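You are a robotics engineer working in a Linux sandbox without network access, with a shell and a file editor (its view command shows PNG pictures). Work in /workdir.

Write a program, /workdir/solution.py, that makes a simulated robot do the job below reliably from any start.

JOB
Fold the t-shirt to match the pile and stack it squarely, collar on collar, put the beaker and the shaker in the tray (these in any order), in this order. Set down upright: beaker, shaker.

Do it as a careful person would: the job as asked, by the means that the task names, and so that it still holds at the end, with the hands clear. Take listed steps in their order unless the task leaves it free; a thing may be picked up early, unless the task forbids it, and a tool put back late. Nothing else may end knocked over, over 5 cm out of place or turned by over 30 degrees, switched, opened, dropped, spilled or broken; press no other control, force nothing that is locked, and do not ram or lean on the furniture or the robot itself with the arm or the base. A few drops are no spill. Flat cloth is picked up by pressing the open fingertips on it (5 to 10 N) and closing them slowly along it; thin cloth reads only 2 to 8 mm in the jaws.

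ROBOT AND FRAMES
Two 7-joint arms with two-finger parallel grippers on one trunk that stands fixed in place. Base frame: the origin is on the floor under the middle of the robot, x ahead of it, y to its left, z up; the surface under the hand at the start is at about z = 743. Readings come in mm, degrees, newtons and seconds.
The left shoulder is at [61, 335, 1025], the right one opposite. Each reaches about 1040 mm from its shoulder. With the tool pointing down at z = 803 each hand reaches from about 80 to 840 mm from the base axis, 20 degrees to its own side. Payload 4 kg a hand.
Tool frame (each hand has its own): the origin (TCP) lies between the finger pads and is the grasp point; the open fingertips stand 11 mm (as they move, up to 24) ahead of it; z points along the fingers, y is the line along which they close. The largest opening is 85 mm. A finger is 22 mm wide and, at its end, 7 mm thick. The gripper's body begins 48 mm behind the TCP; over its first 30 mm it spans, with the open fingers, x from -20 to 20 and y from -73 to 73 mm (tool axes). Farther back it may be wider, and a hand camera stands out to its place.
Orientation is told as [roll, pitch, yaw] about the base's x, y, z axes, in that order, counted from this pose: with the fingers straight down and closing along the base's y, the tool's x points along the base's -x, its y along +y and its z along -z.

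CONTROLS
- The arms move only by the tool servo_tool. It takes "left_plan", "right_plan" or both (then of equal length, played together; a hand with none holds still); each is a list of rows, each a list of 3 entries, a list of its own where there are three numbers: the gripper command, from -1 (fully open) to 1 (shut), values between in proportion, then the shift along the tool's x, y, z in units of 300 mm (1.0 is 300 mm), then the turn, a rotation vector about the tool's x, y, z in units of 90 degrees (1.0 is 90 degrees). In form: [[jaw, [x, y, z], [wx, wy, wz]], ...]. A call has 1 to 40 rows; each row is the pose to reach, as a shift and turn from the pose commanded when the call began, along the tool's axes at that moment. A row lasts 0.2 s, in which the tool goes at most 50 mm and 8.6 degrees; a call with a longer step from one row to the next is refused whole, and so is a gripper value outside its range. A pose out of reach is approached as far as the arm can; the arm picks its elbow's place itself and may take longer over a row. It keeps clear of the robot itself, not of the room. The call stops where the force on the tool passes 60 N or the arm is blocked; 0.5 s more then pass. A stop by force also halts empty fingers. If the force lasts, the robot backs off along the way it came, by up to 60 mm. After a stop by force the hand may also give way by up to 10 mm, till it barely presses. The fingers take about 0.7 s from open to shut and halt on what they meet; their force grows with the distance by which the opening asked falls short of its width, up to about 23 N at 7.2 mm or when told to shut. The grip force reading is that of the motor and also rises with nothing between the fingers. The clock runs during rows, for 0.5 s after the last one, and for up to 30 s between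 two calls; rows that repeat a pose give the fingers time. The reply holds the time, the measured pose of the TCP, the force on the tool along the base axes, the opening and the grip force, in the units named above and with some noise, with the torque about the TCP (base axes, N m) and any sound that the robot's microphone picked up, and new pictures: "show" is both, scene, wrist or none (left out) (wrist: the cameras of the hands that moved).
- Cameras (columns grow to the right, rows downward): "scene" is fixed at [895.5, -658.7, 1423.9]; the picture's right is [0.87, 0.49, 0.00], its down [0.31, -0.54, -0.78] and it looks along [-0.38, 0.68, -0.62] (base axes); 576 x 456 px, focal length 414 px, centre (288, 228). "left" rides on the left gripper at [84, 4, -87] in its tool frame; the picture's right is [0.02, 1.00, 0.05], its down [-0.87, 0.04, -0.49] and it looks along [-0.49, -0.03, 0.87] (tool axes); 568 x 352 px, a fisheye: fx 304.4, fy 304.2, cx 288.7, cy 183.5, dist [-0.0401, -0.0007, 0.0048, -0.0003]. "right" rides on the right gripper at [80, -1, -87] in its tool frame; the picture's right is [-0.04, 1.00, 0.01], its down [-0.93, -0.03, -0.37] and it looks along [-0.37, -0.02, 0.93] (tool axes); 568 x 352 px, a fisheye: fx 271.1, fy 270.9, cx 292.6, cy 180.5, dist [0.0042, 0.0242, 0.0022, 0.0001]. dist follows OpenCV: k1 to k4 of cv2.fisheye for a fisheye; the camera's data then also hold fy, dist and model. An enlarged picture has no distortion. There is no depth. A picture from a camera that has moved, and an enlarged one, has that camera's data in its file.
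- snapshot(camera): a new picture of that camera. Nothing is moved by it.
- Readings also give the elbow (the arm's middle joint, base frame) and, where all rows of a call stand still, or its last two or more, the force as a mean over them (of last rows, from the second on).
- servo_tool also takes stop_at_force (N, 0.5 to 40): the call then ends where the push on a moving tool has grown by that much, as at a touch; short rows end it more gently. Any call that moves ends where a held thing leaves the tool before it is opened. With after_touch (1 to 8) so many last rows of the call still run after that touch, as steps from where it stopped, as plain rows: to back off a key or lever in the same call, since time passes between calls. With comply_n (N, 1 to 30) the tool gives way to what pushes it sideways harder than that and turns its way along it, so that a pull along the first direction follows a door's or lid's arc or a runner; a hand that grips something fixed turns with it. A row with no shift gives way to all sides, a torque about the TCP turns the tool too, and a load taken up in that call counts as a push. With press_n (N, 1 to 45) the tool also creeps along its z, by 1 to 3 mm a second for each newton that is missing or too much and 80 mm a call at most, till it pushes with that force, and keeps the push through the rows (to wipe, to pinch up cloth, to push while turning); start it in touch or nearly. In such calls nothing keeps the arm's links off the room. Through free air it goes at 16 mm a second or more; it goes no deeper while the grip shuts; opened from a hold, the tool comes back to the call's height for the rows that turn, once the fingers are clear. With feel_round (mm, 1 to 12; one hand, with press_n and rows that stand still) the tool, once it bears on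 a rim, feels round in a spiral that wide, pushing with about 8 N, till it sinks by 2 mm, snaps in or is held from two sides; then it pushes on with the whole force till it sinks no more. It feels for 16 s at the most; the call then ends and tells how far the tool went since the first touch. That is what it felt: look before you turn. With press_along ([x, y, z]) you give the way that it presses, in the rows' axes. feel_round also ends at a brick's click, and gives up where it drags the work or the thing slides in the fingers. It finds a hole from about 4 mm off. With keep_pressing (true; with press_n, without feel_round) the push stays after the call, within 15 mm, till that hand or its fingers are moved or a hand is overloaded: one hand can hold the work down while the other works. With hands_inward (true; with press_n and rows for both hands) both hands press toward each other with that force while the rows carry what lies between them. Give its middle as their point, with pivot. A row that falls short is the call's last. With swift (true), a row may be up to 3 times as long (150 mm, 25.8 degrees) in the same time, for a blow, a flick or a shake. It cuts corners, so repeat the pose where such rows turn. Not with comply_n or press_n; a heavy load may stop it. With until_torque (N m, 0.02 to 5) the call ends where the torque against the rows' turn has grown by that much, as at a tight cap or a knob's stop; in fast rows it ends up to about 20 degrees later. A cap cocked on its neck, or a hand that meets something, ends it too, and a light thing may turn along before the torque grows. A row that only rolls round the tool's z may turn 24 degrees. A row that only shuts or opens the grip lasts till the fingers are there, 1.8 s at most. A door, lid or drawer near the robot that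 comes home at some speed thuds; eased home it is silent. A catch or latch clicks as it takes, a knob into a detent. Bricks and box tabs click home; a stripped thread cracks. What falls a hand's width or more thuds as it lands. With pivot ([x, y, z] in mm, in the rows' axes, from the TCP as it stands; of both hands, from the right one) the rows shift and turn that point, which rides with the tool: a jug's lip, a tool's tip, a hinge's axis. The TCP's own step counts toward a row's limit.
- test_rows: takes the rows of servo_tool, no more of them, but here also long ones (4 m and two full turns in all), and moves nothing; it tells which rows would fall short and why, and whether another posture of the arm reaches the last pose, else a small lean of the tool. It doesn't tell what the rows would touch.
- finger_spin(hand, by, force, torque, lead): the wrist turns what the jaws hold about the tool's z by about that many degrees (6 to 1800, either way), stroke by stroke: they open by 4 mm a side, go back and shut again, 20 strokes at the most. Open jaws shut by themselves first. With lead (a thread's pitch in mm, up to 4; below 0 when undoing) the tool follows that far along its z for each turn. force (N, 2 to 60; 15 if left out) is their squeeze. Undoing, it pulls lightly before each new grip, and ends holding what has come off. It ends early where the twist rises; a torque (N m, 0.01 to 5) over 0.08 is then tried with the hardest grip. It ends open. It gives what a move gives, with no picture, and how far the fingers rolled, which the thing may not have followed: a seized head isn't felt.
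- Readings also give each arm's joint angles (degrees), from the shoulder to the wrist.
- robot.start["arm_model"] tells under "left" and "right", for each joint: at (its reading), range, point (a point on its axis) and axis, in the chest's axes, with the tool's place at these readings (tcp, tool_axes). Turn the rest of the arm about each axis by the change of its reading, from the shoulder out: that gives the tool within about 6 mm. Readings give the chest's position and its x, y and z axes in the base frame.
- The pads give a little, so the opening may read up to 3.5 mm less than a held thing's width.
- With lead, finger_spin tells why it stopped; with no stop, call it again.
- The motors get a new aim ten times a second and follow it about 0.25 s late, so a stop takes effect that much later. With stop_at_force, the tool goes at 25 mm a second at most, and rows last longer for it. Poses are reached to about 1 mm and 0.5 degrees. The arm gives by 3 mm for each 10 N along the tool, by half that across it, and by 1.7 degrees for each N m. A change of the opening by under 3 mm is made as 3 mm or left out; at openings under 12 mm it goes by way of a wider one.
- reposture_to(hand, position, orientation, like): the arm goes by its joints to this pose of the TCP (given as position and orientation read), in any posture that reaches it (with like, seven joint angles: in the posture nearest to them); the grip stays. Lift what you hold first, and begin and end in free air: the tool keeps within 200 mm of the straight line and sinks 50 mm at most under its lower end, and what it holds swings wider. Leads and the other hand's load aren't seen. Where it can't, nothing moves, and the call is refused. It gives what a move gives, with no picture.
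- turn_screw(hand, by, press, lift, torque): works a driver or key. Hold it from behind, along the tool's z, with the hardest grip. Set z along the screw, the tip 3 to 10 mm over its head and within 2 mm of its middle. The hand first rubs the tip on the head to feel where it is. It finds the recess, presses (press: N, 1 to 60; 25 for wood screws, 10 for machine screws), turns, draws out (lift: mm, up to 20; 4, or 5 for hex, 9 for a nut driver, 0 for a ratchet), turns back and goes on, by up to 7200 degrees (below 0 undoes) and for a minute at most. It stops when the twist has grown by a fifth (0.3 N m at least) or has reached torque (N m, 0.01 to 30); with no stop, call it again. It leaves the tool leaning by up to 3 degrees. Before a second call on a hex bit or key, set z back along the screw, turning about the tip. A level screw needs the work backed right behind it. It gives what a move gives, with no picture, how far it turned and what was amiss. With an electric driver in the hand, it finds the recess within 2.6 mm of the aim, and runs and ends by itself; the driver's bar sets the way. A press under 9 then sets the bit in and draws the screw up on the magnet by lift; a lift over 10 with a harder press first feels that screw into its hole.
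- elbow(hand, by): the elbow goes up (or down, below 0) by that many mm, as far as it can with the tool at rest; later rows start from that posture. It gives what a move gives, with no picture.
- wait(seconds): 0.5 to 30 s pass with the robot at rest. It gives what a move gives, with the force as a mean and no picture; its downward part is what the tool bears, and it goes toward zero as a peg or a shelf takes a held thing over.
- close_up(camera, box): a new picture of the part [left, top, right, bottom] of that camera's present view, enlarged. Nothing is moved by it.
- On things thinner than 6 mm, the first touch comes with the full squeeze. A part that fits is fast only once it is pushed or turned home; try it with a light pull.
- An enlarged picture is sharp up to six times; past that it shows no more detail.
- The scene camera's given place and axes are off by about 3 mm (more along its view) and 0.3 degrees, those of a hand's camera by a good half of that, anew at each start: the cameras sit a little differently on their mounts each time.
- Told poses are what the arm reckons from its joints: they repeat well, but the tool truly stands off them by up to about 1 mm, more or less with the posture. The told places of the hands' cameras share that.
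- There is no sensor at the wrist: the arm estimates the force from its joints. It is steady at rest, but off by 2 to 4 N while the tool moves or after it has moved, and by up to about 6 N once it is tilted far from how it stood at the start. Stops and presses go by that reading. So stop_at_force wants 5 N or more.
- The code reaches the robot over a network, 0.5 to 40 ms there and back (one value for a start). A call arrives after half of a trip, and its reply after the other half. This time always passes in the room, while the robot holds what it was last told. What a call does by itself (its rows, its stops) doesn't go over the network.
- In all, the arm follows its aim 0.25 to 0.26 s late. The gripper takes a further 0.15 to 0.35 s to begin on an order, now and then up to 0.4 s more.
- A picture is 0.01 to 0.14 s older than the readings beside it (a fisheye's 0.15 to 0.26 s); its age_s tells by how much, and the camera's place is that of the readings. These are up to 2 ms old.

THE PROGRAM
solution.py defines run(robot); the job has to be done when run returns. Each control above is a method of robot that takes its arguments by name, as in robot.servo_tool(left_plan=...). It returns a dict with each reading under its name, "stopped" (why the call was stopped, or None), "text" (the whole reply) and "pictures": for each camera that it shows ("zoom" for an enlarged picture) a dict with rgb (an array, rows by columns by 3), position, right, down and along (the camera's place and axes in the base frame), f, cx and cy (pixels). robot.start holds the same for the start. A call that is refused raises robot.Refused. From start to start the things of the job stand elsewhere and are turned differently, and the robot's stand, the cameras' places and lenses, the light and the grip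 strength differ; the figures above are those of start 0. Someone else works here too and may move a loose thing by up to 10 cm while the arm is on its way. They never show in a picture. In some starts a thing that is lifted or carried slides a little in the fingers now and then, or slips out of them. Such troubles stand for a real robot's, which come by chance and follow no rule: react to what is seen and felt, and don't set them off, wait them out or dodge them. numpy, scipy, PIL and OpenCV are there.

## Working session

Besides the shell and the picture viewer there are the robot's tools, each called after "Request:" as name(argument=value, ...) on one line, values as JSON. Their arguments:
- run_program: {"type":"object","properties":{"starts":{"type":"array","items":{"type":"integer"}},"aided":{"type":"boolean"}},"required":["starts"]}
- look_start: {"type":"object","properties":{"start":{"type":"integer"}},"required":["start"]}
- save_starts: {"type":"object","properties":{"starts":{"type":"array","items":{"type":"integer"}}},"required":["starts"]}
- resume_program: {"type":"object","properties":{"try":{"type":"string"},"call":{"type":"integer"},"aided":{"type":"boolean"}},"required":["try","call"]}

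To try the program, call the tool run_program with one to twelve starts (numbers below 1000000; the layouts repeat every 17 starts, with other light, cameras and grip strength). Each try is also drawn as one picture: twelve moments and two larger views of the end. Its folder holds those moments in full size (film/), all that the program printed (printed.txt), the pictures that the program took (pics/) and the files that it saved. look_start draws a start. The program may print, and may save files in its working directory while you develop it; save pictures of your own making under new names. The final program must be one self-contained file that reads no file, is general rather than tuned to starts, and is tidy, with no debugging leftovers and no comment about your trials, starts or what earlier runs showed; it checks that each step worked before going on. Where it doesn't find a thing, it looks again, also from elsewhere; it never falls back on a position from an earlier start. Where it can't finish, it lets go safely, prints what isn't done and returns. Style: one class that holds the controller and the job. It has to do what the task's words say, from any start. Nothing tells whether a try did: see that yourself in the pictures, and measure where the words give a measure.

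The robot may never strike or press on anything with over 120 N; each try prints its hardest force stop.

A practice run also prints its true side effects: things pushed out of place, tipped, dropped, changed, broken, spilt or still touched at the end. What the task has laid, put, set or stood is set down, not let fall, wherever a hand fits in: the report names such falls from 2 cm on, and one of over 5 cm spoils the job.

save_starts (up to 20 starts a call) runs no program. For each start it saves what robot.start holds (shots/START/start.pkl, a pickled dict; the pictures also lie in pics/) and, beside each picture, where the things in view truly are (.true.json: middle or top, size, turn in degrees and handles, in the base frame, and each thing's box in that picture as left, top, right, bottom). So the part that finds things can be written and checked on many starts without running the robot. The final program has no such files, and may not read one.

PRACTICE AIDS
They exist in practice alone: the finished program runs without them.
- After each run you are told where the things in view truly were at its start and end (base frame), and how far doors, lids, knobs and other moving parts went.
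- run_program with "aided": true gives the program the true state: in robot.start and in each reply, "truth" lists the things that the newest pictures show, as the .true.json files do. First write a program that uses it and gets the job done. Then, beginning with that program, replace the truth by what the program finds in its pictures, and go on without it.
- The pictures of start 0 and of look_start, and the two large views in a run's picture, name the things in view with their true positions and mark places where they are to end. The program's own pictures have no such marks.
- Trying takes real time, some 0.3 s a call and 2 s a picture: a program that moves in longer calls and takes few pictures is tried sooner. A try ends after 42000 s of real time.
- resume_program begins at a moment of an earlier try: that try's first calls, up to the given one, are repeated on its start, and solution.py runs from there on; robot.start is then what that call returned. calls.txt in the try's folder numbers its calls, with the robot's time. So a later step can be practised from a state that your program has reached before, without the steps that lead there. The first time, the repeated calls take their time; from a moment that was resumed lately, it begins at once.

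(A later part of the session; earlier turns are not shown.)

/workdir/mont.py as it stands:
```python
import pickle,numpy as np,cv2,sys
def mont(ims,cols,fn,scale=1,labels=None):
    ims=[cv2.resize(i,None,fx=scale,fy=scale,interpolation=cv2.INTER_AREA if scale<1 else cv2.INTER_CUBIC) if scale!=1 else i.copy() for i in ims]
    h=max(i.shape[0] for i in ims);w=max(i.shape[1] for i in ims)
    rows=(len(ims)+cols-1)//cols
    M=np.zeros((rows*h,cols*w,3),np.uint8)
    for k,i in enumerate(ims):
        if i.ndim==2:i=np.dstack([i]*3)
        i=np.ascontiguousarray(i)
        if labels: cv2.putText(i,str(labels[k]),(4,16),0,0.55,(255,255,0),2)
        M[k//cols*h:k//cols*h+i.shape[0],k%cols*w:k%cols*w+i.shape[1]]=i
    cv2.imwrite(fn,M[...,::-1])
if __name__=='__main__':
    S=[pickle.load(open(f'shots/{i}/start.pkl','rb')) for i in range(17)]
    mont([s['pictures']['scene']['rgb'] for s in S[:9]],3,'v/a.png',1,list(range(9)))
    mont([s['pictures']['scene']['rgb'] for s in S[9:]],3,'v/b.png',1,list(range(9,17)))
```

```bash
cd /workdir && cat src/40_cups.py src/50_cloth.py
```

```text
    # ------------------------------------------------------------------ beaker and shaker

    def measure_cup(self, view, name):
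        """Axis and radius of a standing cup in a slanting view: the beaker by its rim, the shaker by its foot."""
        mask = view["beaker" if name == "beaker" else "brown"] & self.table & ~self.places["pile"]
        parts = [part for part in blobs(filled(morph(mask, cv2.MORPH_CLOSE, 8)), 500)
                 if name == "beaker" or (part & self.places["tray"]).sum() < 0.5 * part.sum()]
        if not parts:
            return None
        part = min(parts, key=lambda part: distance(middle(part), self.cups[name]))
        rays = outline(part) - view["eye"][:2]
        toward = unit(rays.mean(0))
        angles = np.arctan2(rays @ left_of(toward), rays @ toward)
        if np.ptp(angles) > 1.2:
            return None
        spread = np.sin(np.ptp(angles) / 2)
        toward = heading(bearing(toward) + np.degrees(angles.max() + angles.min()) / 2)
        if name == "beaker":
            far, eye_height = (rays @ toward).max(), view["eye"][2] - self.table_z
            away = far / (1 + spread + CUPS[name]["tallness"] * spread * far / eye_height)
        else:
            away = ((rays @ toward).min() - CELL) / (1 - spread)
        return view["eye"][:2] + away * toward, away * spread

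    def cup_is_there(self, hand, name, radius):
        """Whether the round top of a cup shows under the hand where the cup was measured."""
        view = self.look(hand, self.cups[name], 110)
        eye = view["eye"]
        scale = 1 / (1 - CUPS[name]["tallness"] * radius / (eye[2] - self.table_z))
        expected = eye[:2] + scale * (self.cups[name] - eye[:2])
        slopes = np.dstack(np.gradient(np.log(cv2.GaussianBlur(view["rgb"][..., 2], (0, 0), 0.8))))
        spokes = np.array([heading(angle) for angle in range(0, 360, 10)])
        shifts = np.mgrid[-50:51:2, -50:51:2].reshape(2, -1).T
        fits = []
        for size in scale * radius * np.arange(0.88, 1.2, 0.03):
            edges = np.abs((sample(slopes, expected + shifts[:, None] + size * spokes) * spokes).sum(-1))
            scores = np.minimum(edges / 0.06, 1).mean(1)
            fits.append((scores.max(), np.linalg.norm(shifts[scores.argmax()]) / scale))
        score, off = max(fits)
        return score > 0.55 and off < 10

    def sight_cup(self, hand, name):
        """Look at a cup from close by, from a side where nothing stands before it."""
        place = self.cups[name]
        room = clearance_map(self.tall_things(name))
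        sides = []
        for angle in range(0, 360, 30):
            try:
                at = self.overhead(hand, place + 190 * heading(angle), 170)
            except Trouble:
                continue
            if -0.75 - (at[LEAN] - 25) / 30 < heading(angle) @ heading(at[TURN]) < 0.15:
                sides.append((min(sample(room, place + 60 * heading(angle)), 60) - at[LEAN] / 5, at))
        for _, at in sorted(sides, key=lambda side: -side[0])[:3]:
            self.travel(**{hand: at})
            cup = self.measure_cup(self.look(hand, place, 170), name)
            if cup and 19 < cup[1] < 36:
                self.cups[name] = cup[0]
                return cup[1]
        raise Trouble(f"the {name} was not found standing")

    def tall_things(self, apart_from):
        """A map of what a low hand must keep off."""
        mask = self.places["pile"] | self.places.get("shirt", False)
        for name, place in self.cups.items():
            if name != apart_from:
                mask = mask | (np.linalg.norm(GRID - place, axis=-1) < 32)
        return mask

    def cup_pose(self, name, place, turn, lean):
        """The pose that has a cup on the table between the pads."""
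        at = pose(place, self.table_z + CUPS[name]["grip"] + lean / 6, turn, lean, gap=OPEN)
        at[:3] += 18 * tool_axes(at)[:, 2]
        return at

    def cup_grips(self, hand, name, place, lean, room):
        """The ways to hold a cup at a place as (merit, turn), best first."""
        grips = []
        for turn in self.azimuth(hand, place) + np.arange(-90, 91, 10):
            fingers = [place + x * heading(turn) + y * heading(turn + 90)
                       for x in (-14, 14) for y in (-68, -45, 45, 68)]
            space = sample(room, fingers).min()
            ease = self.ease(hand, self.cup_pose(name, place, turn, lean))
            if ease > 0 and space > 4:
                off_line = abs(turn - self.azimuth(hand, place))
                grips.append((min(space, 35) + min(ease, 8) - off_line / 15, turn))
        return sorted(grips, reverse=True)

    def low_route(self, hand, start, goal, room):
        """Corners of a way across the table that keeps off tall things and within reach."""
        step = 5
        points, space = GRID[::step, ::step], room[::step, ::step]
        reach = np.linalg.norm(points - self.shoulder[hand][:2], axis=-1)
        limit = max(700, *(distance(end, self.shoulder[hand][:2]) for end in (start, goal)))
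        inside = clearance_map(~self.table)[::step, ::step]
        cost = (1 + (np.maximum(95 - space, 0) / 14) ** 3 + np.maximum(reach - limit, 0) / 4
                + np.maximum(60 - inside, 0)).ravel()
        index = np.arange(cost.size).reshape(space.shape)
        pairs = [(index[1:], index[:-1]), (index[:, 1:], index[:, :-1]),
                 (index[1:, 1:], index[:-1, :-1]), (index[1:, :-1], index[:-1, 1:])]
        a, b = (np.concatenate([pair[k].ravel() for pair in pairs]) for k in (0, 1))
        points = points.reshape(-1, 2)
        weights = (cost[a] + cost[b]) * np.linalg.norm(points[a] - points[b], axis=1)
        first, node = (np.linalg.norm(points - end, axis=1).argmin() for end in (start, goal))
        _, before = dijkstra(coo_matrix((weights, (a, b)), (cost.size,) * 2), directed=False,
                             indices=first, return_predecessors=True)
        route = [goal]
        while node != first:
            node = before[node]
            route.append(points[node])
        return cv2.approxPolyDP(np.float32([start, *route[::-1]]), 10, False)[:, 0]

    def plan_carry(self, hand, name, goal):
        """Poses that take a cup low over the table to a goal, or None if this hand cannot."""
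        start, room = self.cups[name], clearance_map(self.tall_things(name))
        route = self.low_route(hand, start, goal, room)
        gone = np.r_[0, np.cumsum(np.linalg.norm(np.diff(route, axis=0), axis=1))]
        stops = np.linspace(0, gone[-1], int(gone[-1] / 22) + 2)
        route = np.stack([np.interp(stops, gone, route[:, k]) for k in (0, 1)], -1)
        plans = []
        for lean in (0, 15, 30, 45):
            for merit_a, first in self.cup_grips(hand, name, start, lean, room)[:3]:
                for merit_b, last in self.cup_grips(hand, name, goal, lean, room)[:3]:
                    turns = np.interp(stops, [0.2 * gone[-1], 0.8 * gone[-1]], [first, last])
                    path = [self.cup_pose(name, place, turn, lean) for place, turn in zip(route, turns)]
                    if all(self.ease(hand, at) > -2 for at in path):
                        plans.append((merit_a + merit_b - lean / 2, np.array(path)))
        if not plans:
            return None
        return max(plans, key=lambda plan: plan[0])[1], sample(room, route).min() > 30

    def take_cup(self, hand, name, goal):
        """Grip a cup; returns the planned carry and the cup's width in the jaws."""
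        for attempt in range(4):
            before = self.cups[name]
            radius = self.sight_cup(hand, name)
            plan = self.plan_carry(hand, name, goal)
            if plan is None:
                raise Trouble(f"the {hand} hand cannot carry the {name}")
            grip = plan[0][0]
            self.travel(**{hand: changed(grip, z=self.table_z + 95)})
            if not self.cup_is_there(hand, name, radius) and (attempt == 0 or distance(before, self.cups[name]) > 8):
                continue
            if self.move(speed=25, stop_at_force=9, **{hand: grip}):
                continue
            self.move(**{hand: [changed(grip, gap=gap) for gap in np.linspace(OPEN, 2 * radius - 12, 7)]})
            self.set_gap(0, hand)
            if self.gap(hand) > 35:
                return plan
            self.set_gap(OPEN, hand)
        raise Trouble(f"the {name} could not be gripped")

    def carry_cup(self, hand, name, goal):
        """Pick up a cup, carry it low over the table and stand it at the goal."""
        path, free = self.take_cup(hand, name, goal)
        width = self.gap(hand)
        floor, from_tray = path[-1][Z], sample(clearance_map(self.places["tray"]), path[:, :2])
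        lifts = np.interp(from_tray, [70, 110], [36, 14] if free else [125, 125])
        path = [changed(at, gap=0, up=lift) for at, lift in zip(path, lifts)]
        self.move(speed=80, **{hand: path[0]})
        for part in (path[1:], [changed(path[-1], z=min(path[-1][Z], floor + 36))]):
            if self.gap(hand) > width - 10:
                self.move(speed=130, **{hand: part})
        held = self.gap(hand) > width - 10
        if held:
            self.rest()
            self.move(speed=10, stop_at_force=6, **{hand: changed(self.at[hand], z=floor - 10)})
        here = self.at[hand]
        self.cups[name] = (here[:3] - 18 * tool_axes(here)[:, 2])[:2]
        self.move(**{hand: [changed(here, gap=gap) for gap in np.linspace(width - 4, min(width + 22, OPEN), 5)]})
        self.rest()
        self.move(speed=100, **{hand: changed(self.at[hand], z=self.table_z + 150)})
        if not held or distance(self.cups[name], goal) > 15:
            raise Trouble(f"the {name} did not get to its place")

    def free_place(self, name, wish, hands, allowed=True):
        """The clear place nearest to a wished one that these hands reach."""
        room = clearance_map(self.tall_things(name) | self.places["tray"])
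        cost = np.linalg.norm(GRID - wish, axis=-1) + 6 * np.maximum(90 - room, 0)
        for hand in hands:
            cost += 4 * np.maximum(np.linalg.norm(GRID - self.shoulder[hand][:2], axis=-1) - 790, 0)
        cost[~(allowed & (clearance_map(~self.table) > 75) & (room > 50))] = np.inf
        return to_points(np.unravel_index(cost.argmin(), MAP_SHAPE))

    def bring_cup(self, name, goal):
        """Stand a cup at a goal on the right, passing it from hand to hand by way of the table."""
        if self.plan_carry("right", name, goal) is None:
            wish = self.spot(220, self.on_table(self.pile["centre"])[1] + 280)
            self.carry_cup("left", name, self.free_place(name, wish, HANDS))
            self.go_home("left")
        self.carry_cup("right", name, goal)

    def clear_the_table(self):
        """Stand the cups beyond the tray, where the shirt cannot sweep them over."""
        beyond, along = self.on_table(middle(self.places["tray"]))
        limit = min(along, self.on_table(self.pile["centre"])[1]) - 40
        for _ in range(6):
            in_the_way = [name for name in CUPS if self.on_table(self.cups[name])[1] > limit + 40]
            if not in_the_way:
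                return
            name = min(in_the_way, key=lambda name: self.on_table(self.cups[name])[1])
            try:
                self.bring_cup(name, self.free_place(name, self.spot(beyond + 60, along - 230), ["right"],
                                                     self.on_table(GRID)[..., 1] < limit))
            except Trouble as trouble:
                self.report(trouble)
            self.go_home(*HANDS)
            self.take_stock()
        raise Trouble("the cups could not be moved out of the shirt's way")

    def fill_tray(self):
        """Stand the beaker and the shaker side by side in the tray."""
        for name in CUPS:
            centre, axis, length, _ = self.find_tray()
            other = self.cups["shaker" if name == "beaker" else "beaker"]
            ends = [centre + side * (length / 4 - 3) * axis for side in (1, -1)]
            self.bring_cup(name, max(ends, key=lambda end: distance(end, other)))

    # ------------------------------------------------------------------ handling cloth

    def see_shirt(self, around, radius=350.0, hands=HANDS):
        """The shirt's patch on the table, from above."""
        for _ in range(3):
            self.travel(**{hand: self.overhead(hand, around + 150 * SIDE[hand] * self.along - 60 * self.ahead, 400)
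                           for hand in hands})
            views = [self.look(hand, around, radius, level=3) for hand in hands]
            seen = np.any([view["seen"] for view in views], axis=0)
            cloth = seen & np.all([view["cloth"] | ~view["seen"] for view in views], axis=0)
            cloth &= ~morph(self.pile["mask"], cv2.MORPH_DILATE, 12) & (self.on_table(GRID)[..., 1] < self.ends[1])
            parts = blobs(filled(morph(morph(cloth, cv2.MORPH_OPEN, 2), cv2.MORPH_CLOSE, 4)), 12000)
            if parts:
                self.places["shirt"], around = parts[0], middle(parts[0])
                if len(hands) == 1 or seen[morph(parts[0], cv2.MORPH_DILATE, 6)].all():
                    break
            radius += 100
        if not parts:
            raise Trouble("the shirt was not found")
        return {"mask": parts[0], "outline": outline(parts[0]), "printed": parts[0] & ~cloth, "views": views}

    def lane(self):
        """Where the free part of the table begins and ends, along the table."""
        return self.on_table(GRID[self.places["pile"] | self.places["tray"]])[:, 1].max() + 20, self.ends[1]

    def pinch(self, gap, **poses):
        """Press the open fingertips on the cloth and close them; tells whether every hand got hold."""
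        for hand in sorted(poses, key=lambda hand: -poses[hand][X]):
            self.reposture(hand, self.above(hand, poses[hand], 170))
        self.travel(60, **{hand: changed(at, gap=gap, up=60) for hand, at in poses.items()})
        self.move(speed=110, **{hand: changed(at, gap=gap, up=8) for hand, at in poses.items()})
        self.play({hand: [changed(self.at[hand], gap=gap * share) for share in (1, 1, 1, 1, 0.5, 0)]
                   for hand in poses}, press_n=8)
        return self.holds(*poses)

    def holds(self, *hands):
        return all(self.at[hand][GAP] == 0 and self.gap(hand) > 0.5 for hand in hands)

    def let_go(self, **strokes):
        """Open the fingers and stroke off over the edge that they held, which lays it flat."""
        self.set_gap(45, *strokes)
        ends = {hand: self.above(hand, changed(self.at[hand], self.at[hand][:2] + stroke, up=2), 0)
                for hand, stroke in strokes.items()}
        self.move(speed=150, **{hand: [at, self.above(hand, changed(at, up=55), 0)] for hand, at in ends.items()})

    def follow(self, poses):
        """Lead the hands that hold the cloth through their poses; bring it back if it slips or catches."""
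        done, last = 0, min(len(path) for path in poses.values()) - 1
        for skip in range(1, 4):
            stopped = self.move(740, 125, **{hand: path[min(done + skip, last):] for hand, path in poses.items()})
            misses = sum(np.linalg.norm(path[:, :3] - self.at[hand][:3], axis=1) for hand, path in poses.items())
            if misses[-1] < 25:
                return
            done += misses[done:].argmin()
            if stopped or not self.holds(*poses):
                break
        self.move(740, 125, **{hand: [changed(at, up=10) for at in path[done::-1]] for hand, path in poses.items()})
        self.let_go(**dict.fromkeys(poses, 0))
        raise Trouble("the cloth slipped or caught")

    def carry_cloth(self, poses, stroke, gap=PINCH):
        """Pinch the cloth at the first poses, lead it through the others and let it go."""
        if poses is None:
            raise Trouble("the hands cannot make that move with the cloth")
        if not self.pinch(gap, **{hand: path[0] for hand, path in poses.items()}):
            self.let_go(**dict.fromkeys(poses, 0))
            raise Trouble("the fingers missed the cloth")
        self.follow(poses)
        self.let_go(**{hand: stroke * unit((path[-1] - path[-3])[:2]) for hand, path in poses.items()})

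    def swings(self, grips, stations, level=0.0):
        """Choices for carrying two pinched places through stations of middle, height, bearing and width."""
        line = bearing(grips[0] - grips[1]), distance(*grips)
        stations = [(np.mean(grips, axis=0), level + up, *line) for up in (0, 30)] + stations
        keys, choices = np.array([[*place, *rest] for place, *rest in stations]), []
        for order in permutations(HANDS):
            angles = wrap(keys[:, 3] - 90 * SIDE[order[0]])
            if np.abs(angles).max() < 120:
                rows = resample(np.c_[keys[:, :3], angles, keys[:, 4]], 40)
                arm = heading(rows[:, 3] + 90).T * rows[:, 4:] / 2
                choices.append({hand: (np.c_[rows[:, :2] + SIDE[hand] * arm, rows[:, 2], rows[:, 3] - angles[0]],
                                       line[0] + 90) for hand in HANDS})
        return choices
```

```bash
cd /workdir && cat src/55_spread.py src/60_fold.py
```

```text
    # ------------------------------------------------------------------ spreading the shirt

    def spread(self):
        """Work the shirt till it lies flat on its front, with its collar toward the robot."""
        around = middle(self.places["shirt"])
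        for _ in range(10):
            shirt = self.see_shirt(around)
            match = match_shirt(shirt["mask"])
            if self.lies_ready(shirt, match):
                return shirt, match
            around = self.lay_flat(shirt, match)
            if around is None:
                around = self.draw_out(shirt, match)
        raise Trouble("the shirt would not lie flat")

    def lies_ready(self, shirt, match):
        neck, angle = match["neck"], match["angle"]
        body = neck + turned(FABRIC[np.abs(FABRIC[:, 1]) < HEM[1]], angle)
        border = turned(shirt["outline"] - neck, -angle)
        return (np.mean(sample(clearance_map(shirt["mask"]), body) > 12) < 0.025
                and cKDTree(FABRIC).query(border)[0].max() < 45
                and min(border[:, 1].max(), -border[:, 1].min()) > HEM[1] + 28
                and shirt["printed"].sum() * CELL ** 2 < 600
                and abs(wrap(angle - bearing(self.ahead))) < 20
                and 10 < self.on_table(shirt["outline"])[:, 0].min() < 100)

    def free_point(self, match, wish, slack):
        """The index of the point of EDGE near a wished one that lies free on the table, or None."""
        free = np.all([np.roll(match["free"], shift) for shift in (-1, 0, 1)], axis=0)
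        free &= (sample(clearance_map(~self.table), match["nearest"]) > 8) & (match["score"] > 0.3)
        offs = np.where(free, np.linalg.norm(EDGE - wish, axis=1), np.inf)
        return int(offs.argmin()) if offs.min() < slack else None

    def lay_flat(self, shirt, match):
        """Lift the shirt by its shoulders, or else its hem, and lay it out; returns where, or None.

        If the arms cannot bring it onto its front at once, it is laid crosswise for a second go.
        """
        chest = np.linalg.norm(FABRIC - CHEST, axis=1) < 40
        face_up = sample(shirt["printed"], match["fabric"][chest]).mean() > 0.12
        for wish, slack in ((self.SHOULDER, 70), (HEM - (0, 18), 35)):
            keys = [self.free_point(match, wish * (1, side), slack) for side in (1, -1)]
            if None in keys:
                continue
            down = (-1) ** (match["folds"][keys[0]] + face_up)
            for turn, mirror in ((0, down), (90, down), (90, -down), (0, -down), (180, down), (180, -down)):
                poses, around = self.plan_lay(match, keys, bearing(self.ahead) + turn, mirror)
                if poses:
                    self.carry_cloth(poses, stroke=self.STROKE)
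                    return around
        return None

    def plan_lay(self, match, keys, angle, mirror):
        """Poses that lift the shirt by two points of its edge and lay it with its hem toward a bearing."""
        grips = match["nearest"][keys] - BITE * match["normals"][keys]
        flat = turned(np.vstack([EDGE[keys] - BITE * EDGE_NORMALS[keys], EDGE]) * [1, mirror], angle)
        beyond, along = self.on_table(flat).T
        flat += (45 - beyond.min()) * self.ahead + max(self.lane()[0] + 20 - along.min(), -along.mean()) * self.along
        end, line = flat[:2].mean(0), flat[0] - flat[1]
        trail = unit(left_of(line)) * np.sign((flat.mean(0) - end) @ left_of(line))
        length, width = ((flat - end) @ trail).max(), np.linalg.norm(line) - 5
        start = end + (length + 50) * trail
        stations = [((match["fabric"].mean(0) + start) / 2, 0.75 * length, bearing(grips[0] - grips[1]), width),
                    (start, length + 35, bearing(line), width), (end, 9, bearing(line), width)]
        return self.steer_hands(self.swings(grips, stations)), flat.mean(0)

    def choose_tip(self, shirt, match):
        """A corner of the shirt that lies free, or else a tip that stands far out of its outline."""
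        corners = [self.free_point(match, wish * (1, side), 25) for wish in (CUFF, HEM) for side in (1, -1)]
        corners = [corner for corner in corners if corner is not None]
        if corners:
            return match["nearest"][corners[0]]
        border = shirt["outline"]
        bulk = sample(cv2.GaussianBlur(np.float32(shirt["mask"]), (0, 0), 30 / CELL), border)
        merit = np.linalg.norm(border - middle(shirt["mask"]) + self.chance.normal(0, 15, 2), axis=1) - 600 * bulk
        return border[np.argmax(merit - 1000 * (sample(clearance_map(~self.table), border) < 12))]

    def bite_at(self, shirt, tip):
        """Where to pinch a tip of the outline, and the bearing along which to close."""
        inward = unit(middle(shirt["mask"] & (np.linalg.norm(GRID - tip, axis=-1) < 35)) - tip)
        return tip + 1.4 * BITE * inward, bearing(inward)

    def draw_out(self, shirt, match):
        """Hang the shirt from one place and trail it along the table, which brings out its farthest corner."""
        first, last = self.lane()
        end = min(last - 70, max(first + 40, -230) + 720)
        start, end = self.spot(200, max(first + 40, end - 720)), self.spot(200, end)
        grip, closing = self.bite_at(shirt, self.choose_tip(shirt, match))
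        heaped = self.TOP and shirt["mask"].sum() * CELL ** 2 < 36000
        if heaped:
            grip, closing = middle(shirt["mask"]), bearing(self.along)
        turn = wrap(bearing(self.along) - closing, 180)
        path = resample([(*grip, 0, 0), (*grip, 60, 0), (*(middle(shirt["mask"]) + start) / 2, 450, turn),
                         (*start, 530, turn), (*end, 20, turn)], 45)
        self.go_home("right")
        poses = self.steer_hands([{"left": (path[int(heaped):], closing)}])
        if poses is None:
            raise Trouble("the left hand does not reach the shirt")
        if not (self.grab_heap(poses["left"][0]) if heaped else self.pinch(PINCH + 4, left=poses["left"][0])):
            self.let_go(left=0)
            return grip
        self.follow(poses)
        return self.open_out(end)

    def grab_heap(self, at):
        """Close the left hand on the top folds of a heap."""
        self.travel(left=changed(at, gap=60, up=80))
        for height in (self.TOP, 40, 15):
            self.move(speed=110, left=[changed(self.at["left"], gap=60), changed(at, z=self.table_z + height, gap=60)])
            self.set_gap(0, "left")
            if self.holds("left"):
                break
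        return self.holds("left")

    def open_out(self, held):
        """Take the trailing corner with the right hand too, stretch the shirt and lay it out; returns where."""
        shirt = self.see_shirt(held - 280 * self.along, hands=["right"])
        tail = shirt["outline"][np.linalg.norm(shirt["outline"] - held, axis=1).argmax()]
        grip, closing = self.bite_at(shirt, tail)
        poses = self.steer_hands([{"right": (np.array([(*grip, up, 0) for up in (0, 30, 60)]), closing)}])
        if distance(grip, held) < 280 or not poses or not self.pinch(PINCH + 4, right=poses["right"][0]):
            self.let_go(left=50 * self.along, right=0)
            return middle(shirt["mask"])
        centre, width = max(self.lane()[0] + 330, 0), distance(grip, held) - 25

        def pair(beyond, height):
            return {hand: self.within_reach(hand, pose(self.spot(beyond, centre + SIDE[hand] * width / 2),
                                                       self.table_z + height, bearing(self.ahead), height / 12))
                    for hand in HANDS}

        self.move(spin=70, **{hand: [changed(self.at[hand], up=45), at] for hand, at in pair(300, 420).items()})
        slack_pull = self.force("right") - self.force("left")
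        for _ in range(6):
            width += 20
            self.move(**pair(300, 420))
            pull = (self.force("right") - self.force("left") - slack_pull)[:2] @ self.along / 2
            if pull > 2.5 or width > distance(HEM, CUFF * (1, -1)) - 25 or not self.holds(*HANDS):
                break
        width -= 10
        stations = [pair(520, 400), pair(310, 205), pair(100, 9)]
        self.move(spin=70, **{hand: [station[hand] for station in stations] for hand in HANDS})
        if not self.arrived("left", stations[-1]["left"]):
            self.move(**stations[-1])
        self.let_go(**{hand: 45 * SIDE[hand] * self.along for hand in HANDS})
        return self.spot(230, centre)

    # ------------------------------------------------------------------ folding and stacking

    def fold_sides(self, shirt, match):
        """Turn both sleeves and sides onto the back, till the shirt is as wide as the pile."""
        neck, angle, half = match["neck"], match["angle"], self.pile["width"] / 2
        for _ in range(6):
            border = turned(shirt["outline"] - neck, -angle)
            side = max((1, -1), key=lambda side: np.sum(side * border[:, 1] > half + 25))
            border = border * [1, side]
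            sleeve = border[(border[:, 0] > SHOULDER[0] + 20) & (border[:, 0] < CUFF[0] + 15)]
            skirt = border[border[:, 0] > 0.75 * HEM[0]]
            skirt = skirt[np.abs(skirt[:, 0] - skirt[skirt.sum(1).argmax(), 0] + 20) < 4]
            tips = [part[part[:, 1].argmax()] for part in (sleeve, skirt)]
            grips = [tip - (0, bite) for tip, bite in zip(tips, (1.6 * BITE, BITE)) if tip[1] > half + 25]
            if not grips:
                return shirt, angle
            try:
                self.fold_over([neck + turned(grip * (1, side), angle) for grip in grips],
                               neck + turned((0, side * (half + 11)), angle), heading(angle + 90))
            except Trouble as trouble:
                self.report(trouble)
            shirt = self.see_shirt(middle(shirt["mask"]), 320)
            border, normals = ring(shirt["outline"], 6)
            neck, angle = settle_guess(cKDTree(border), normals, neck, angle)
            if sample(shirt["mask"], neck + turned(FABRIC[np.abs(FABRIC[:, 1]) < half - 15], angle)).mean() < 0.92:
                break
        raise Trouble("the shirt's sides did not fold straight")

    def fold_over(self, grips, crease, across):
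        """Pinch one or two places and lead them in an arc over a crease."""
        arc, paths = np.linspace(0, np.pi, 13), []
        for grip in grips:
            arm = (grip - crease) @ across
            heights = 0.85 * abs(arm) * np.abs(np.sin(arc)) ** 1.5 + 14 * arc / np.pi
            paths.append(np.c_[grip + np.outer(arm * (np.cos(arc) - 1), across), heights, 0 * arc])
        self.carry_cloth(self.steer_hands([{hand: (path, bearing(across)) for hand, path in zip(order, paths)}
                                           for order in permutations(HANDS)]), stroke=45)

    def end_grips(self, mask, axis, bite):
        """Two places to pinch side by side, that far inside the end of a folded shirt that an axis points from."""
        border = turned(outline(mask) - middle(mask), -bearing(axis))
        ends = [(border[np.abs(border[:, 1] - side) < 8, 0], side) for side in (SPAN / 2, -SPAN / 2)]
        if not all((rim < 0).any() for rim, _ in ends):
            raise Trouble("the folded shirt is too narrow")
        return middle(mask) + turned([(rim[rim < 0].mean() + bite, side) for rim, side in ends], bearing(axis))

    def fold_across(self, shirt, angle):
        """Bring the collar end over onto the hem, so that the print lies on top."""
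        centre, axis, length, width = rectangle(shirt["outline"])
        if abs(width - self.pile["width"]) > 22 or length < 0.9 * HEM[0]:
            raise Trouble("the folded sides do not match the pile")
        axis *= np.sign(axis @ heading(angle))
        grips = self.end_grips(shirt["mask"], axis, 1.4 * BITE)
        crease = centre + (self.pile["length"] + 10 - length / 2) * axis
        arm = (crease - grips.mean(0)) @ axis
        line = bearing(mirrored(grips[0] - grips[1], 0, axis)), distance(*grips)
        stations = [(grips.mean(0) + way * arm * axis, height, *line)
                    for way, height in ((0.5, 0.7 * arm), (1, 0.92 * arm), (1.5, 0.7 * arm), (2, 20))]
        self.carry_cloth(self.steer_hands(self.swings(grips, stations)), stroke=55, gap=PINCH + 8)
        return crease + arm / 2 * axis

    def stack(self, folded, level=0.0):
        """Carry the folded shirt by its fold and lay it on the pile."""
        pile, axis, length = self.pile, folded["axis"], folded["length"]
        grips = self.end_grips(folded["mask"], axis, 24)
        goals = pile["centre"] + turned(grips - folded["centre"], bearing(pile["axis"]) - bearing(axis))
        end, top, line = goals.mean(0), self.pile_height + length, (bearing(goals[0] - goals[1]), distance(*goals))
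        stations = [(folded["centre"] + length / 4 * axis, top, bearing(grips[0] - grips[1]), line[1]),
                    (end + (length + 20) * pile["axis"], top + 10, *line), (end, self.pile_height + 10, *line)]
        self.carry_cloth(self.steer_hands(self.swings(grips, stations, level)), stroke=0, gap=40)

    def fold_and_stack(self):
        place = self.fold_across(*self.fold_sides(*self.spread()))
        self.go_home("left")
        self.find_pile()
        folded = self.see_folded(place, 10)
        self.stack(folded)
        self.go_home("left")
        self.see_folded(self.pile["centre"], self.pile_height + 10)
        del self.places["shirt"]

    # ------------------------------------------------------------------ the job

    def report(self, trouble):
        print(f"Trying again: {trouble}.")

    def persist(self, step, tries):
        """Do a step; when it goes wrong, let go, look at everything afresh and try it again."""
        for left in reversed(range(tries)):
            try:
                return step()
            except (Trouble, self.robot.Refused) as trouble:
                if not left:
                    raise
                self.report(trouble)
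                self.set_gap(OPEN, *HANDS)
                self.take_stock()
```

```bash
cd /workdir && cat base.py e5.py dbg.py build.py ed.py off.py mm.py mz.py mt.py m.py sm.sh lg.sh; ls runs | head -80
```

```text
class Base(Job):
    def report(s,t): log('TROUBLE',t)
    def measure_cup(s,view,name):
        c=Job.measure_cup(s,view,name); t=s.robot.truth.get(name)
        if t: log('CUP',name,c and (I(c[0]-t['centre'][:2]),I(2*c[1]-t['size'][0])),t['tilt'])
        return c
    def cup_is_there(s,*a):
        r=Job.cup_is_there(s,*a); log('THERE',r); return r
    def keep(s,rgb,mask,printed,lines=()):
        t=s.robot.truth.get('teal t-shirt'); m=t['own_corners']+[t['neck']] if t else []
        save_map(f'map{s.robot.n:03}',rgb*1.15,m,lines)
        np.savez_compressed(f'see{s.robot.n:03}.npz',mask=mask,printed=printed,truth=m,frame=[s.origin,s.ahead,s.lane()],z=s.table_z)
    def see_shirt(s,*a,**k):
        r=Job.see_shirt(s,*a,**k); v=r['views']
        use=v[0]['seen']&(((GRID-middle(r['mask']))@s.along>0)|~v[-1]['seen'])
        s.keep(np.where(use[...,None],v[0]['rgb'],v[-1]['rgb']),r['mask'],r['printed'])
        log('SEE',s.robot.n,'area',r['mask'].sum()*4,'rect',I(rectangle(r['outline'])[2:]))
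        return r
    def see_folded(s,place,level,*a,**k):
        r=Job.see_folded(s,place,level,*a,**k)
        if _sys._getframe(1).f_code.co_name!='find_pile': s.keep(r['view']['rgb'],r['mask'],r['printed'],[outline(s.pile['mask'])])
        log('FOLDED',s.robot.n,I(r['centre']),round(bearing(r['axis']),1),I([r['length'],r['width']]),round(r['mask'].sum()*4/r['length']/r['width'],3))
        return r
def _trace(name):
    def wrapped(s,*a,**k):
        log('DO',name,s.robot.n,*[round(x['score'],2) for x in a if isinstance(x,dict) and 'score' in x],*([a[1],round(a[2]),a[3]] if name=='plan_lay' else []))
        return getattr(Job,name)(s,*a,**k)
    setattr(Base,name,wrapped)
for _n in ('plan_lay','draw_out','fold_sides','fold_over','fold_across','stack','fill_tray'): _trace(_n)
class Dev(Base):
    def main(s):
        s.survey()
        T=s.robot.truth;p=T['folded teal t-shirt']
        log('TABLE',s.origin,round(bearing(s.ahead),1),s.ends,'pile',s.pile['centre']-p['centre'][:2],I([bearing(s.pile['axis'])-p['yaw']-90,s.pile['length'],s.pile['width'],s.pile_height]))
        k=int(np.argmin([distance(p['centre'][:2],q) for q in [(482,-285),(545,-305),(424,-380),(438,-470),(348,-492),(569,-484),(418,-400),(477,-355),(412,-407),(572,-479),(535,-189),(533,-265)]]))
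        s.TOP=[0,55,80][k%3]; s.SHOULDER,s.STROKE=[(np.array([45,150.]),60),(np.array([62,176.]),80)][k//3%2]
        log('VARIANT',s.TOP,s.SHOULDER)
        s.clear_the_table()
        s.persist(s.fold_and_stack,2)
        s.fill_tray(); s.go_home(*HANDS)
    def see_shirt(s,*a,**k):
        r=Base.see_shirt(s,*a,**k)
        if _time.time()-_T0>4200: raise Exception('time')
        return r


# ---------------------------------------------------------------- debug harness
import time as _time, pickle as _pickle, traceback as _tb, sys as _sys
np.set_printoptions(precision=1, suppress=True, linewidth=200)
_LOG = open('log.txt', 'w', buffering=1)
_T0 = _time.time()
def log(*a): print(*a, file=_LOG)
def I(v): return str(np.rint(np.asarray(v, float)).astype(int).tolist()).replace(' ', '')
class Spy:
    def __init__(s, robot):
        s.r = robot; s.start = robot.start; s.Refused = robot.Refused; s.n = 0; s.truth = {}; s.job = None
        s.take(robot.start); s.meta = []
    def take(s, r):
        for t in r.get('truth') or []:
            if t['name'] == 'tray' and 'top' not in t: continue
            if t['name'].startswith('folded') and t['name'] in s.truth and t['centre'][2] < s.truth[t['name']]['centre'][2] - 8: continue
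            s.truth[t['name']] = t
    def __getattr__(s, name):
        def call(**kw):
            f = _sys._getframe(1); who = []
            while f and len(who) < 3:
                if f.f_code.co_name not in ('play', 'move', 'wrapped') and not f.f_code.co_name.startswith('<'): who.append(f.f_code.co_name)
                f = f.f_back
            try: r = getattr(s.r, name)(**kw)
            except s.Refused as e:
                log('  REFUSED', name, who, str(e)[:300]); raise
            s.n += 1; s.take(r)
            o = f'#{s.n} {name[:5]} {"<".join(who)} w{_time.time()-_T0:.0f}'
            if 'left_position' in r:
                o += f' t{r["time"]}'
                old = s.job.reading; s.job.reading = r
                for h in HANDS:
                    if h + '_plan' in kw or kw.get('hand') == h or name == 'wait':
                        m = s.job.measured_pose(h)
                        o += f' {h[0].upper()}{I(m[:2])} h{m[2]-s.job.table_z:.1f} {I(m[3:6])} g{m[6]} F{s.job.force(h)} j{I(r[h+"_joint angles"])}'
                s.job.reading = old
                if r['stopped']: o += ' STOP ' + str(r['stopped'])[:200]
                for k in r:
                    if 'sound' in k or 'heard' in k: o += f' {k}:{r[k]}'
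            log(o)
            sh = [t for t in r.get('truth') or [] if t['name'] == 'teal t-shirt']
            if r.get('pictures'):
                s.meta.append(dict(n=s.n, who=who, camera=kw.get('camera'), at={h: s.job.at[h].copy() for h in HANDS}, z=s.job.table_z, shirt=sh[0] if sh else None))
                _pickle.dump(s.meta, open('meta.pkl', 'wb'))
            if sh:
                o = f'      shirt {I(sh[0]["own_corners"])} neck{I(sh[0]["neck"])} open{sh[0]["lies_open"]} top{sh[0]["top_z"]-s.job.table_z:.0f}'
                if o != s.__dict__.get('lastsh'): log(o)
                s.lastsh = o
            return r
        return call
def save_map(name, rgb, marks=(), lines=()):
    im = np.ascontiguousarray(np.clip(rgb * 200, 0, 255).astype(np.uint8))
    for k, L in enumerate(lines):
        cv2.polylines(im, [np.rint(to_cells(L)[:, ::-1]).astype(np.int32)], True, [(255, 0, 0), (0, 0, 255), (255, 0, 255)][k % 3], 1)
    for k, p in enumerate(marks):
        cv2.circle(im, tuple(int(c) for c in to_cells(p)[::-1]), 4, [(255, 0, 0), (255, 255, 0), (255, 0, 255), (0, 0, 255)][k % 4], -1)
    cv2.imwrite(name + '.jpg', im[::-1, ::-1, ::-1], [cv2.IMWRITE_JPEG_QUALITY, 93])
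def run(robot):
    spy = Spy(robot); spy.resumed = None
    if robot.start.get('time', 1) != 0 or 'arm_model' not in robot.start:
        st = dict(robot.wait(seconds=0.5)); spy.resumed = st['time']; log('RESUMED', st['time'])
        st['arm_model'] = _MODEL; st['pictures'] = {h: robot.snapshot(camera=h)['pictures'][h] for h in HANDS}
        spy.start = st
    job = Dev(spy); spy.job = job
    try: job.main()
    except Exception:
        log(_tb.format_exc()); print(_tb.format_exc()[-100:])
    log('END', f'w{_time.time()-_T0:.0f} cpu{_time.process_time():.0f}')
import sys,glob
s=''.join(open(f).read() for f in sorted(glob.glob('src/*.py')))
if len(sys.argv)>1:
    if '\ndef run(robot)' in s: s=s[:s.index('\ndef run(robot)')]
    import pickle; s+='\n_MODEL = '+repr(pickle.load(open('shots/3/start.pkl','rb'))['arm_model'])+'\n'
    s+=open('dbg.py').read()+''.join(open(f).read() for f in sys.argv[1:])
compile(s,'solution.py','exec')
open('solution.py','w').write(s)
import re,glob
def rep(f,a,b):
    f=glob.glob(f'/workdir/src/{f}*.py')[0] if not f.endswith('.py') else '/workdir/'+f
    s=open(f).read(); assert s.count(a)==1,(s.count(a),a); open(f,'w').write(s.replace(a,b))
def put(name,text):
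    """replace the function or method of that name in src by text"""
    for f in sorted(glob.glob('/workdir/src/*.py')):
        s=open(f).read(); m=re.search(r'^( *)def '+name+r'\(.*\n(?:(?:\1 +.*)?\n)*',s,re.M)
        if m:
            open(f,'w').write(s[:m.start()]+(text.strip('\n')+('\n\n' if m.group(1) else '\n\n\n') if text else '')+s[m.end():]); return
    raise Exception(name)
import glob,json,pickle,sys
exec(''.join(open(f).read() for f in sorted(glob.glob('/workdir/src/*.py'))))
from mont import mont
np.set_printoptions(precision=2,suppress=True,linewidth=200)
def pic(f):
    p=json.load(open(f[:-4]+'.json'));p['rgb']=np.ascontiguousarray(cv2.imread(f)[...,::-1]);return p
import sys,cv2,glob,numpy as np
from mont import mont
# mm.py RUN [scale] [first] [last] [starts..]: rows of shirt maps, cropped round the shirt
run=sys.argv[1];scale=float(sys.argv[2]) if len(sys.argv)>2 else 1
a=int(sys.argv[3]) if len(sys.argv)>3 else 0;b=int(sys.argv[4]) if len(sys.argv)>4 else 99
ds=[f'runs/{run}_start{i}' for i in sys.argv[5:]] or sorted(glob.glob(f'runs/{run}_*'),key=lambda d:int(d.split('start')[1].split('_')[0]))
rows=[sorted(glob.glob(d+'/map*.jpg'))[a:b] for d in ds];rows=[r for r in rows if r];n=min(max(map(len,rows)),int(1800/(300*scale)));ims=[];lab=[]
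for r in rows:
    for f in r:
        m=np.load(f.replace('map','see').replace('.jpg','.npz'))['mask'][::-1,::-1];p=np.argwhere(m);c=(p.min(0)+p.max(0))//2
        im=np.pad(cv2.imread(f)[...,::-1],((150,150),(150,150),(0,0)));ims.append(im[c[0]:c[0]+300,c[1]:c[1]+300]);lab.append(f.split('start')[1].replace('/map',':')[:-4])
    k=-len(r)%n;ims+=[np.zeros((300,300,3),np.uint8)]*k;lab+=['']*k
mont(ims,n,'v/a.png',scale,lab)
import sys,cv2,numpy as np,glob
from mont import mont
# mz.py RUN COLS HALF SCALE start:n ...   (n<0 counts from the end)
run,cols,h,sc=sys.argv[1],int(sys.argv[2]),int(sys.argv[3]),float(sys.argv[4]);ims=[];lab=[]
for a in sys.argv[5:]:
    s,n=a.split(':');L=sorted(glob.glob(f'runs/{run}_start{s}/map*.jpg'))
    try: f=L[int(n)] if int(n)<0 else f'runs/{run}_start{s}/map{int(n):03}.jpg'
    except IndexError: continue
    m=np.load(f.replace('map','see').replace('.jpg','.npz'))['mask'][::-1,::-1];p=np.argwhere(m);c=(p.min(0)+p.max(0))//2
    im=np.pad(cv2.imread(f)[...,::-1],((h,h),(h,h),(0,0)));ims.append(im[c[0]:c[0]+2*h,c[1]:c[1]+2*h]);lab.append(s+':'+f[-7:-4])
mont(ims,cols,'v/a.png',sc,lab)
from off import *
import time
def draw(f,size=300):
    d=np.load(f); m=d['mask']; t=time.time(); b=match_shirt(m); t=time.time()-t
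    im=np.ascontiguousarray(cv2.imread(f.replace('see','map').replace('.npz','.jpg'))[::-1,::-1,::-1])
    for p,s,fr in zip(b['edge'],b['shows'],b['free']):
        cv2.circle(im,tuple(int(c) for c in np.rint(to_cells(p))[::-1]),1,(0,255,0) if fr else (255,160,0) if s else (0,0,0),-1)
    im=im[::-1,::-1]; p=np.argwhere(m[::-1,::-1]); c=(p.min(0)+p.max(0))//2
    im=np.pad(im,((size//2,)*2,(size//2,)*2,(0,0)))[c[0]:c[0]+size,c[1]:c[1]+size]
    return im,f.split('start')[1].replace('/see',':')[:-4]+f' s{b["score"]:.2f} a{m.sum()*4//1000} {t:.1f}s'
if __name__=='__main__':
    r=[draw(f) for f in sys.argv[3:]]
    mont([x[0] for x in r],int(sys.argv[1]),'v/a.png',float(sys.argv[2]),[x[1] for x in r])
import sys,cv2,glob
from mont import mont
# m.py cols scale files...
cols,scale=int(sys.argv[1]),float(sys.argv[2]);f=sys.argv[3:]
mont([cv2.imread(x)[...,::-1] for x in f],cols,'v/a.png',scale,[x.replace('runs/','').replace('start','').replace('/pics','').rsplit('.',1)[0] for x in f])
#!/bin/bash
# sm.sh RUN [starts]: one-line story of each start
r=$1; shift; L="$@"; [ -z "$L" ] && L=$(ls -d runs/${r}_start* | sed 's/.*start//' | sort -n)
for s in $L; do echo -n "$s: "; grep -E '^(VARIANT|DO|TROUBLE|END|RESULT|NOTE)' runs/${r}_start$s/log.txt | sed -E 's/^DO //; s/TROUBLE the/!/; s/TROUBLE/!/; s/plan_lay/lay/; s/draw_out/draw/; s/fold_//; s/ \[[0-9]+, [0-9]+\]//; s/ cpu.*//; s/VARIANT/V/' | cut -c1-${W:-60} | uniq | tr '\n' ';'; echo; done
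#!/bin/bash
# lg.sh RUN START pattern [n]
grep -E "$3" runs/$1_start$2/log.txt | sed -E 's/ j\[[^]]*\]//g; s/ servo / /; s/<[a-z_<]*//' | cut -c1-${5:-190} | head -${4:-40}
002_start0
003_start0
003_start1
003_start2
003_start3
003_start4
003_start5
004_start1
004_start2
004_start7
005_start12
005_start16
005_start5
006_start0
006_start16
006_start2
006_start4
006_start5
006_start9
007_start16
007_start2
007_start3
007_start4
007_start5
007_start9
008_start3
009_start3
010_start3
011_start3
012_start3
013_start3
014_start0
014_start1
014_start11
014_start12
014_start2
014_start3
014_start4
014_start5
014_start6
014_start7
014_start8
014_start9
```

```bash
cd /workdir && ./sm.sh 014; nproc; free -g
```

```text
0: V 0 [ 45. 150.];draw 99 -0.03;lay 125 0.42 1 -1;lay 137 0.47 1 1;sides 149 0.47;over 149;over 160;across 171;stack 186;fill_tray 197;END w3460;
1: V 55 [ 45. 150.];draw 77 0.0;lay 101 0.34 8 1;lay 113 0.56 8 -1;lay 113 0.56 98 -1;lay 125 0.62 8 1;sides 136 0.78;over 136;over 147;across 159;stack 174;fill_tray 186;END w3514;
2: V 80 [ 45. 150.];draw 76 0.01;draw 99 0.31;draw 123 0.44;draw 145 0.37;draw 167 0.26;lay 190 0.4 -13 -1;lay 202 0.7 -13 1;sides 214 0.6;over 214;END w4238;
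3: V 0 [ 62. 176.];draw 73 0.0;lay 99 0.43 -1 1;sides 111 0.64;over 111;over 122;across 133;stack 148;fill_tray 159;END w2965;
4: V 55 [ 62. 176.];draw 73 0.01;draw 97 0.27;draw 121 0.43;draw 146 0.4;lay 171 0.4 -11 1;lay 171 0.4 79 1;lay 184 0.58 -11 1;sides 195 0.67;over 195;over 207;across 218;! fingers missed the cloth;END w4255;
5: V 80 [ 62. 176.];! shaker did not get to its place;! shaker was not found standing;END w290;
6: V 0 [ 45. 150.];draw 76 0.03;lay 102 0.54 -6 -1;sides 114 0.62;over 114;over 126;! shirt's sides did not fold straight;draw 146 0.43;lay 172 0.36 -6 1;lay 172 0.36 84 1;draw 184 0.41;draw 209 0.38;END w4288;
7: V 55 [ 45. 150.];! right hand cannot carry the shaker;END w140;
8: V 80 [ 45. 150.];draw 90 -0.01;! cloth slipped or caught;draw 109 0.12;draw 135 0.19;draw 159 0.09;draw 184 0.17;draw 209 0.21;draw 232 0.13;END w4223;
9: V 0 [ 62. 176.];draw 72 0.01;draw 97 0.4;lay 123 0.58 13 1;lay 123 0.58 103 1;lay 135 0.88 13 1;sides 146 0.85;over 146;over 157;over 169;across 180;stack 195;fill_tray 207;END w3755;
11: V 80 [ 62. 176.];draw 108 -0.0;lay 131 0.31 -2 1;! fingers missed the cloth;draw 147 0.27;draw 170 0.5;lay 194 0.47 -2 -1;lay 206 0.54 -2 1;sides 218 0.83;over 218;over 230;across 241;stack 256;fill_tray 268;END w3892;
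12: V 55 [ 62. 176.];draw 103 -0.04;! cloth slipped or caught;draw 122 -0.1;END w783;
2
               total        used        free      shared  buff/cache   available
Mem:               3           0           3           0           0           3
Swap:              0           0           0
```

```bash
cd /workdir && python mm.py 014 0.6 0 10 0 1 2 3 4 5
```

```text
(no output)
```

View /workdir/v/a.png

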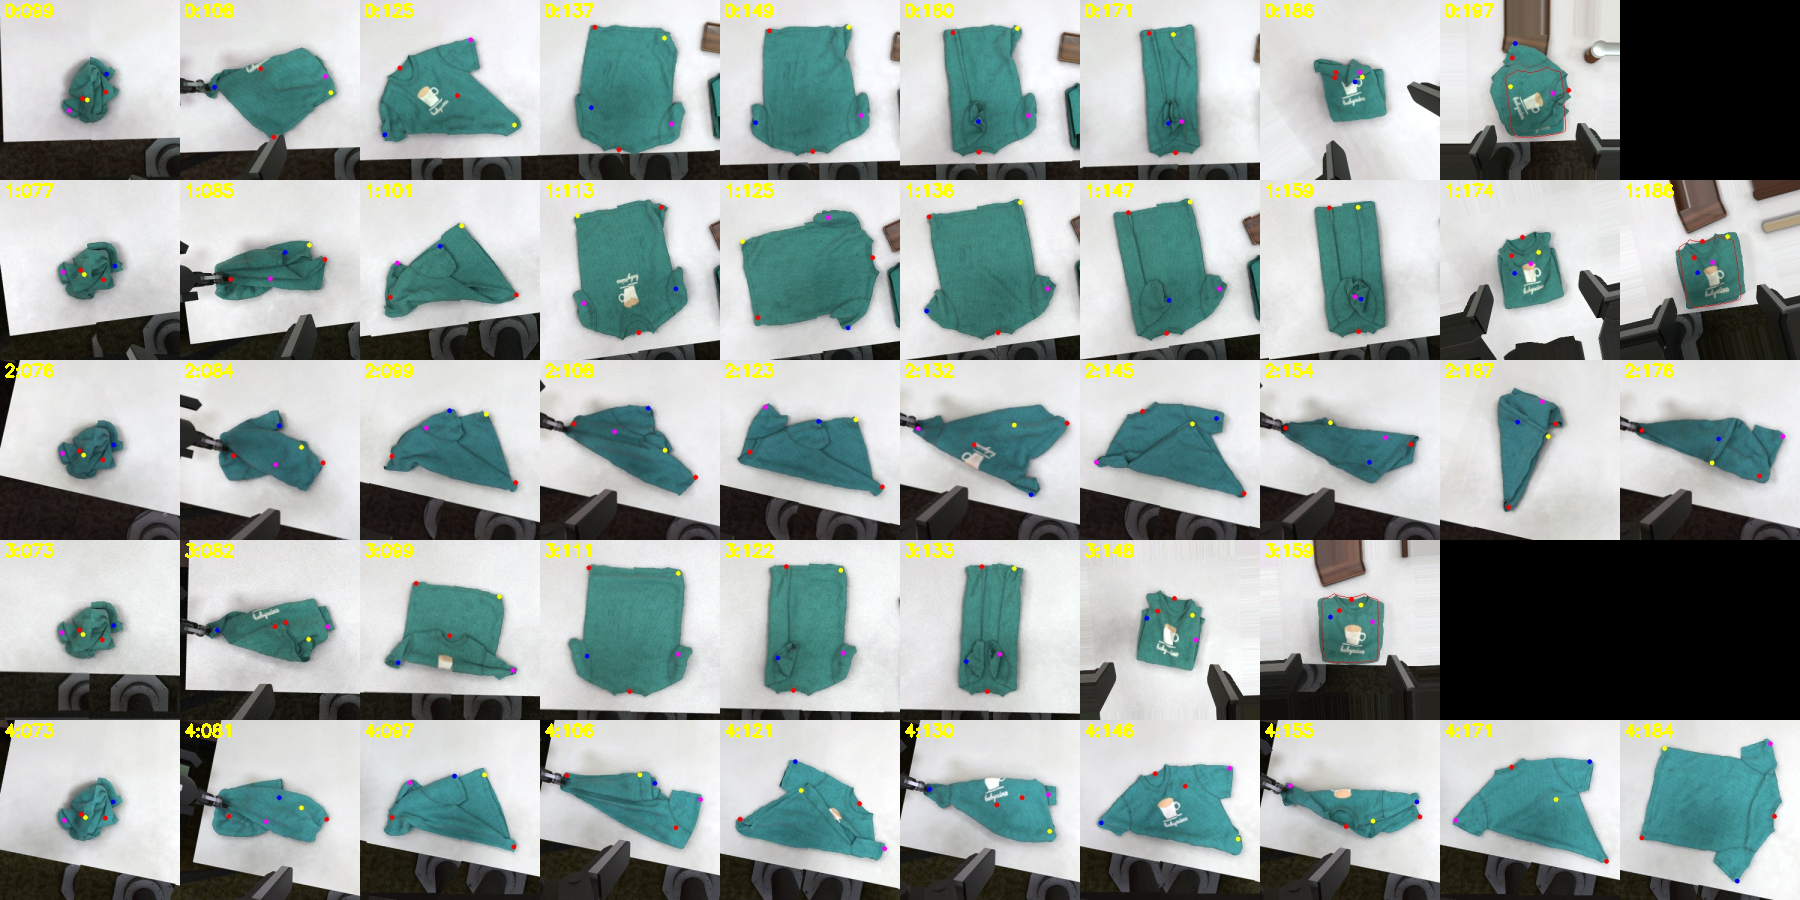

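```bash
cd /workdir && ls runs/014_start3 | head -50; python - <<'E'
import pickle
for s in (1,3,9,11):
    m=pickle.load(open(f'runs/014_start{s}/meta.pkl','rb'))
    L=[x for x in m if x['shirt']]
    for x in L[-1:]: print(s,x['n'],x['z'],x['shirt'])
E
python - <<'E'
import json,glob
f=glob.glob('/workdir/shots/3/pics/*scene.true.json')[0]
for t in json.load(open(f)): print(t)
E
```

```text
calls.txt
film
film.png
log.txt
map073.jpg
map082.jpg
map099.jpg
map111.jpg
map122.jpg
map133.jpg
map148.jpg
map159.jpg
meta.pkl
pics
printed.txt
see073.npz
see082.npz
see099.npz
see111.npz
see122.npz
see133.npz
see148.npz
see159.npz
solution.py
1 216 743.3000365540811 {'name': 'teal t-shirt', 'centre': [539.0, -308.0, 798.0], 'corners': [[418.0, -231.0, 794.0], [473.0, -420.0, 788.0], [669.0, -388.0, 805.0], [607.0, -191.0, 797.0]], 'top_z': 821.0, 'own_corners': [[590.0, -249.0, 799.0], [660.0, -362.0, 788.0], [575.0, -312.0, 799.0], [540.0, -261.0, 792.0]], 'lies_open': 0.3, 'neck': [644.0, -278.0, 786.0]}
3 188 744.1000365540812 {'name': 'teal t-shirt', 'centre': [426.0, -470.0, 797.0], 'corners': [[332.0, -378.0, 797.0], [332.0, -558.0, 796.0], [520.0, -582.0, 781.0], [528.0, -367.0, 800.0]], 'top_z': 818.0, 'own_corners': [[494.0, -433.0, 791.0], [512.0, -505.0, 802.0], [456.0, -544.0, 792.0], [472.0, -404.0, 796.0]], 'lies_open': 0.3, 'neck': [531.0, -473.0, 786.0]}
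9 236 731.0001827700714 {'name': 'teal t-shirt', 'centre': [554.0, -492.0, 784.0], 'corners': [[441.0, -411.0, 796.0], [485.0, -595.0, 796.0], [678.0, -583.0, 766.0], [625.0, -363.0, 787.0]], 'top_z': 809.0, 'own_corners': [[613.0, -419.0, 782.0], [643.0, -545.0, 780.0], [637.0, -489.0, 775.0], [581.0, -488.0, 784.0]], 'lies_open': 0.31, 'neck': [664.0, -465.0, 774.0]}
11 298 738.4000731081065 {'name': 'teal t-shirt', 'centre': [526.0, -261.0, 795.0], 'corners': [[434.0, -170.0, 788.0], [428.0, -346.0, 801.0], [622.0, -363.0, 797.0], [629.0, -172.0, 806.0]], 'top_z': 820.0, 'own_corners': [[592.0, -205.0, 788.0], [595.0, -303.0, 794.0], [565.0, -246.0, 792.0], [535.0, -211.0, 802.0]], 'lies_open': 0.27, 'neck': [631.0, -267.0, 783.0]}
time_s
things
```

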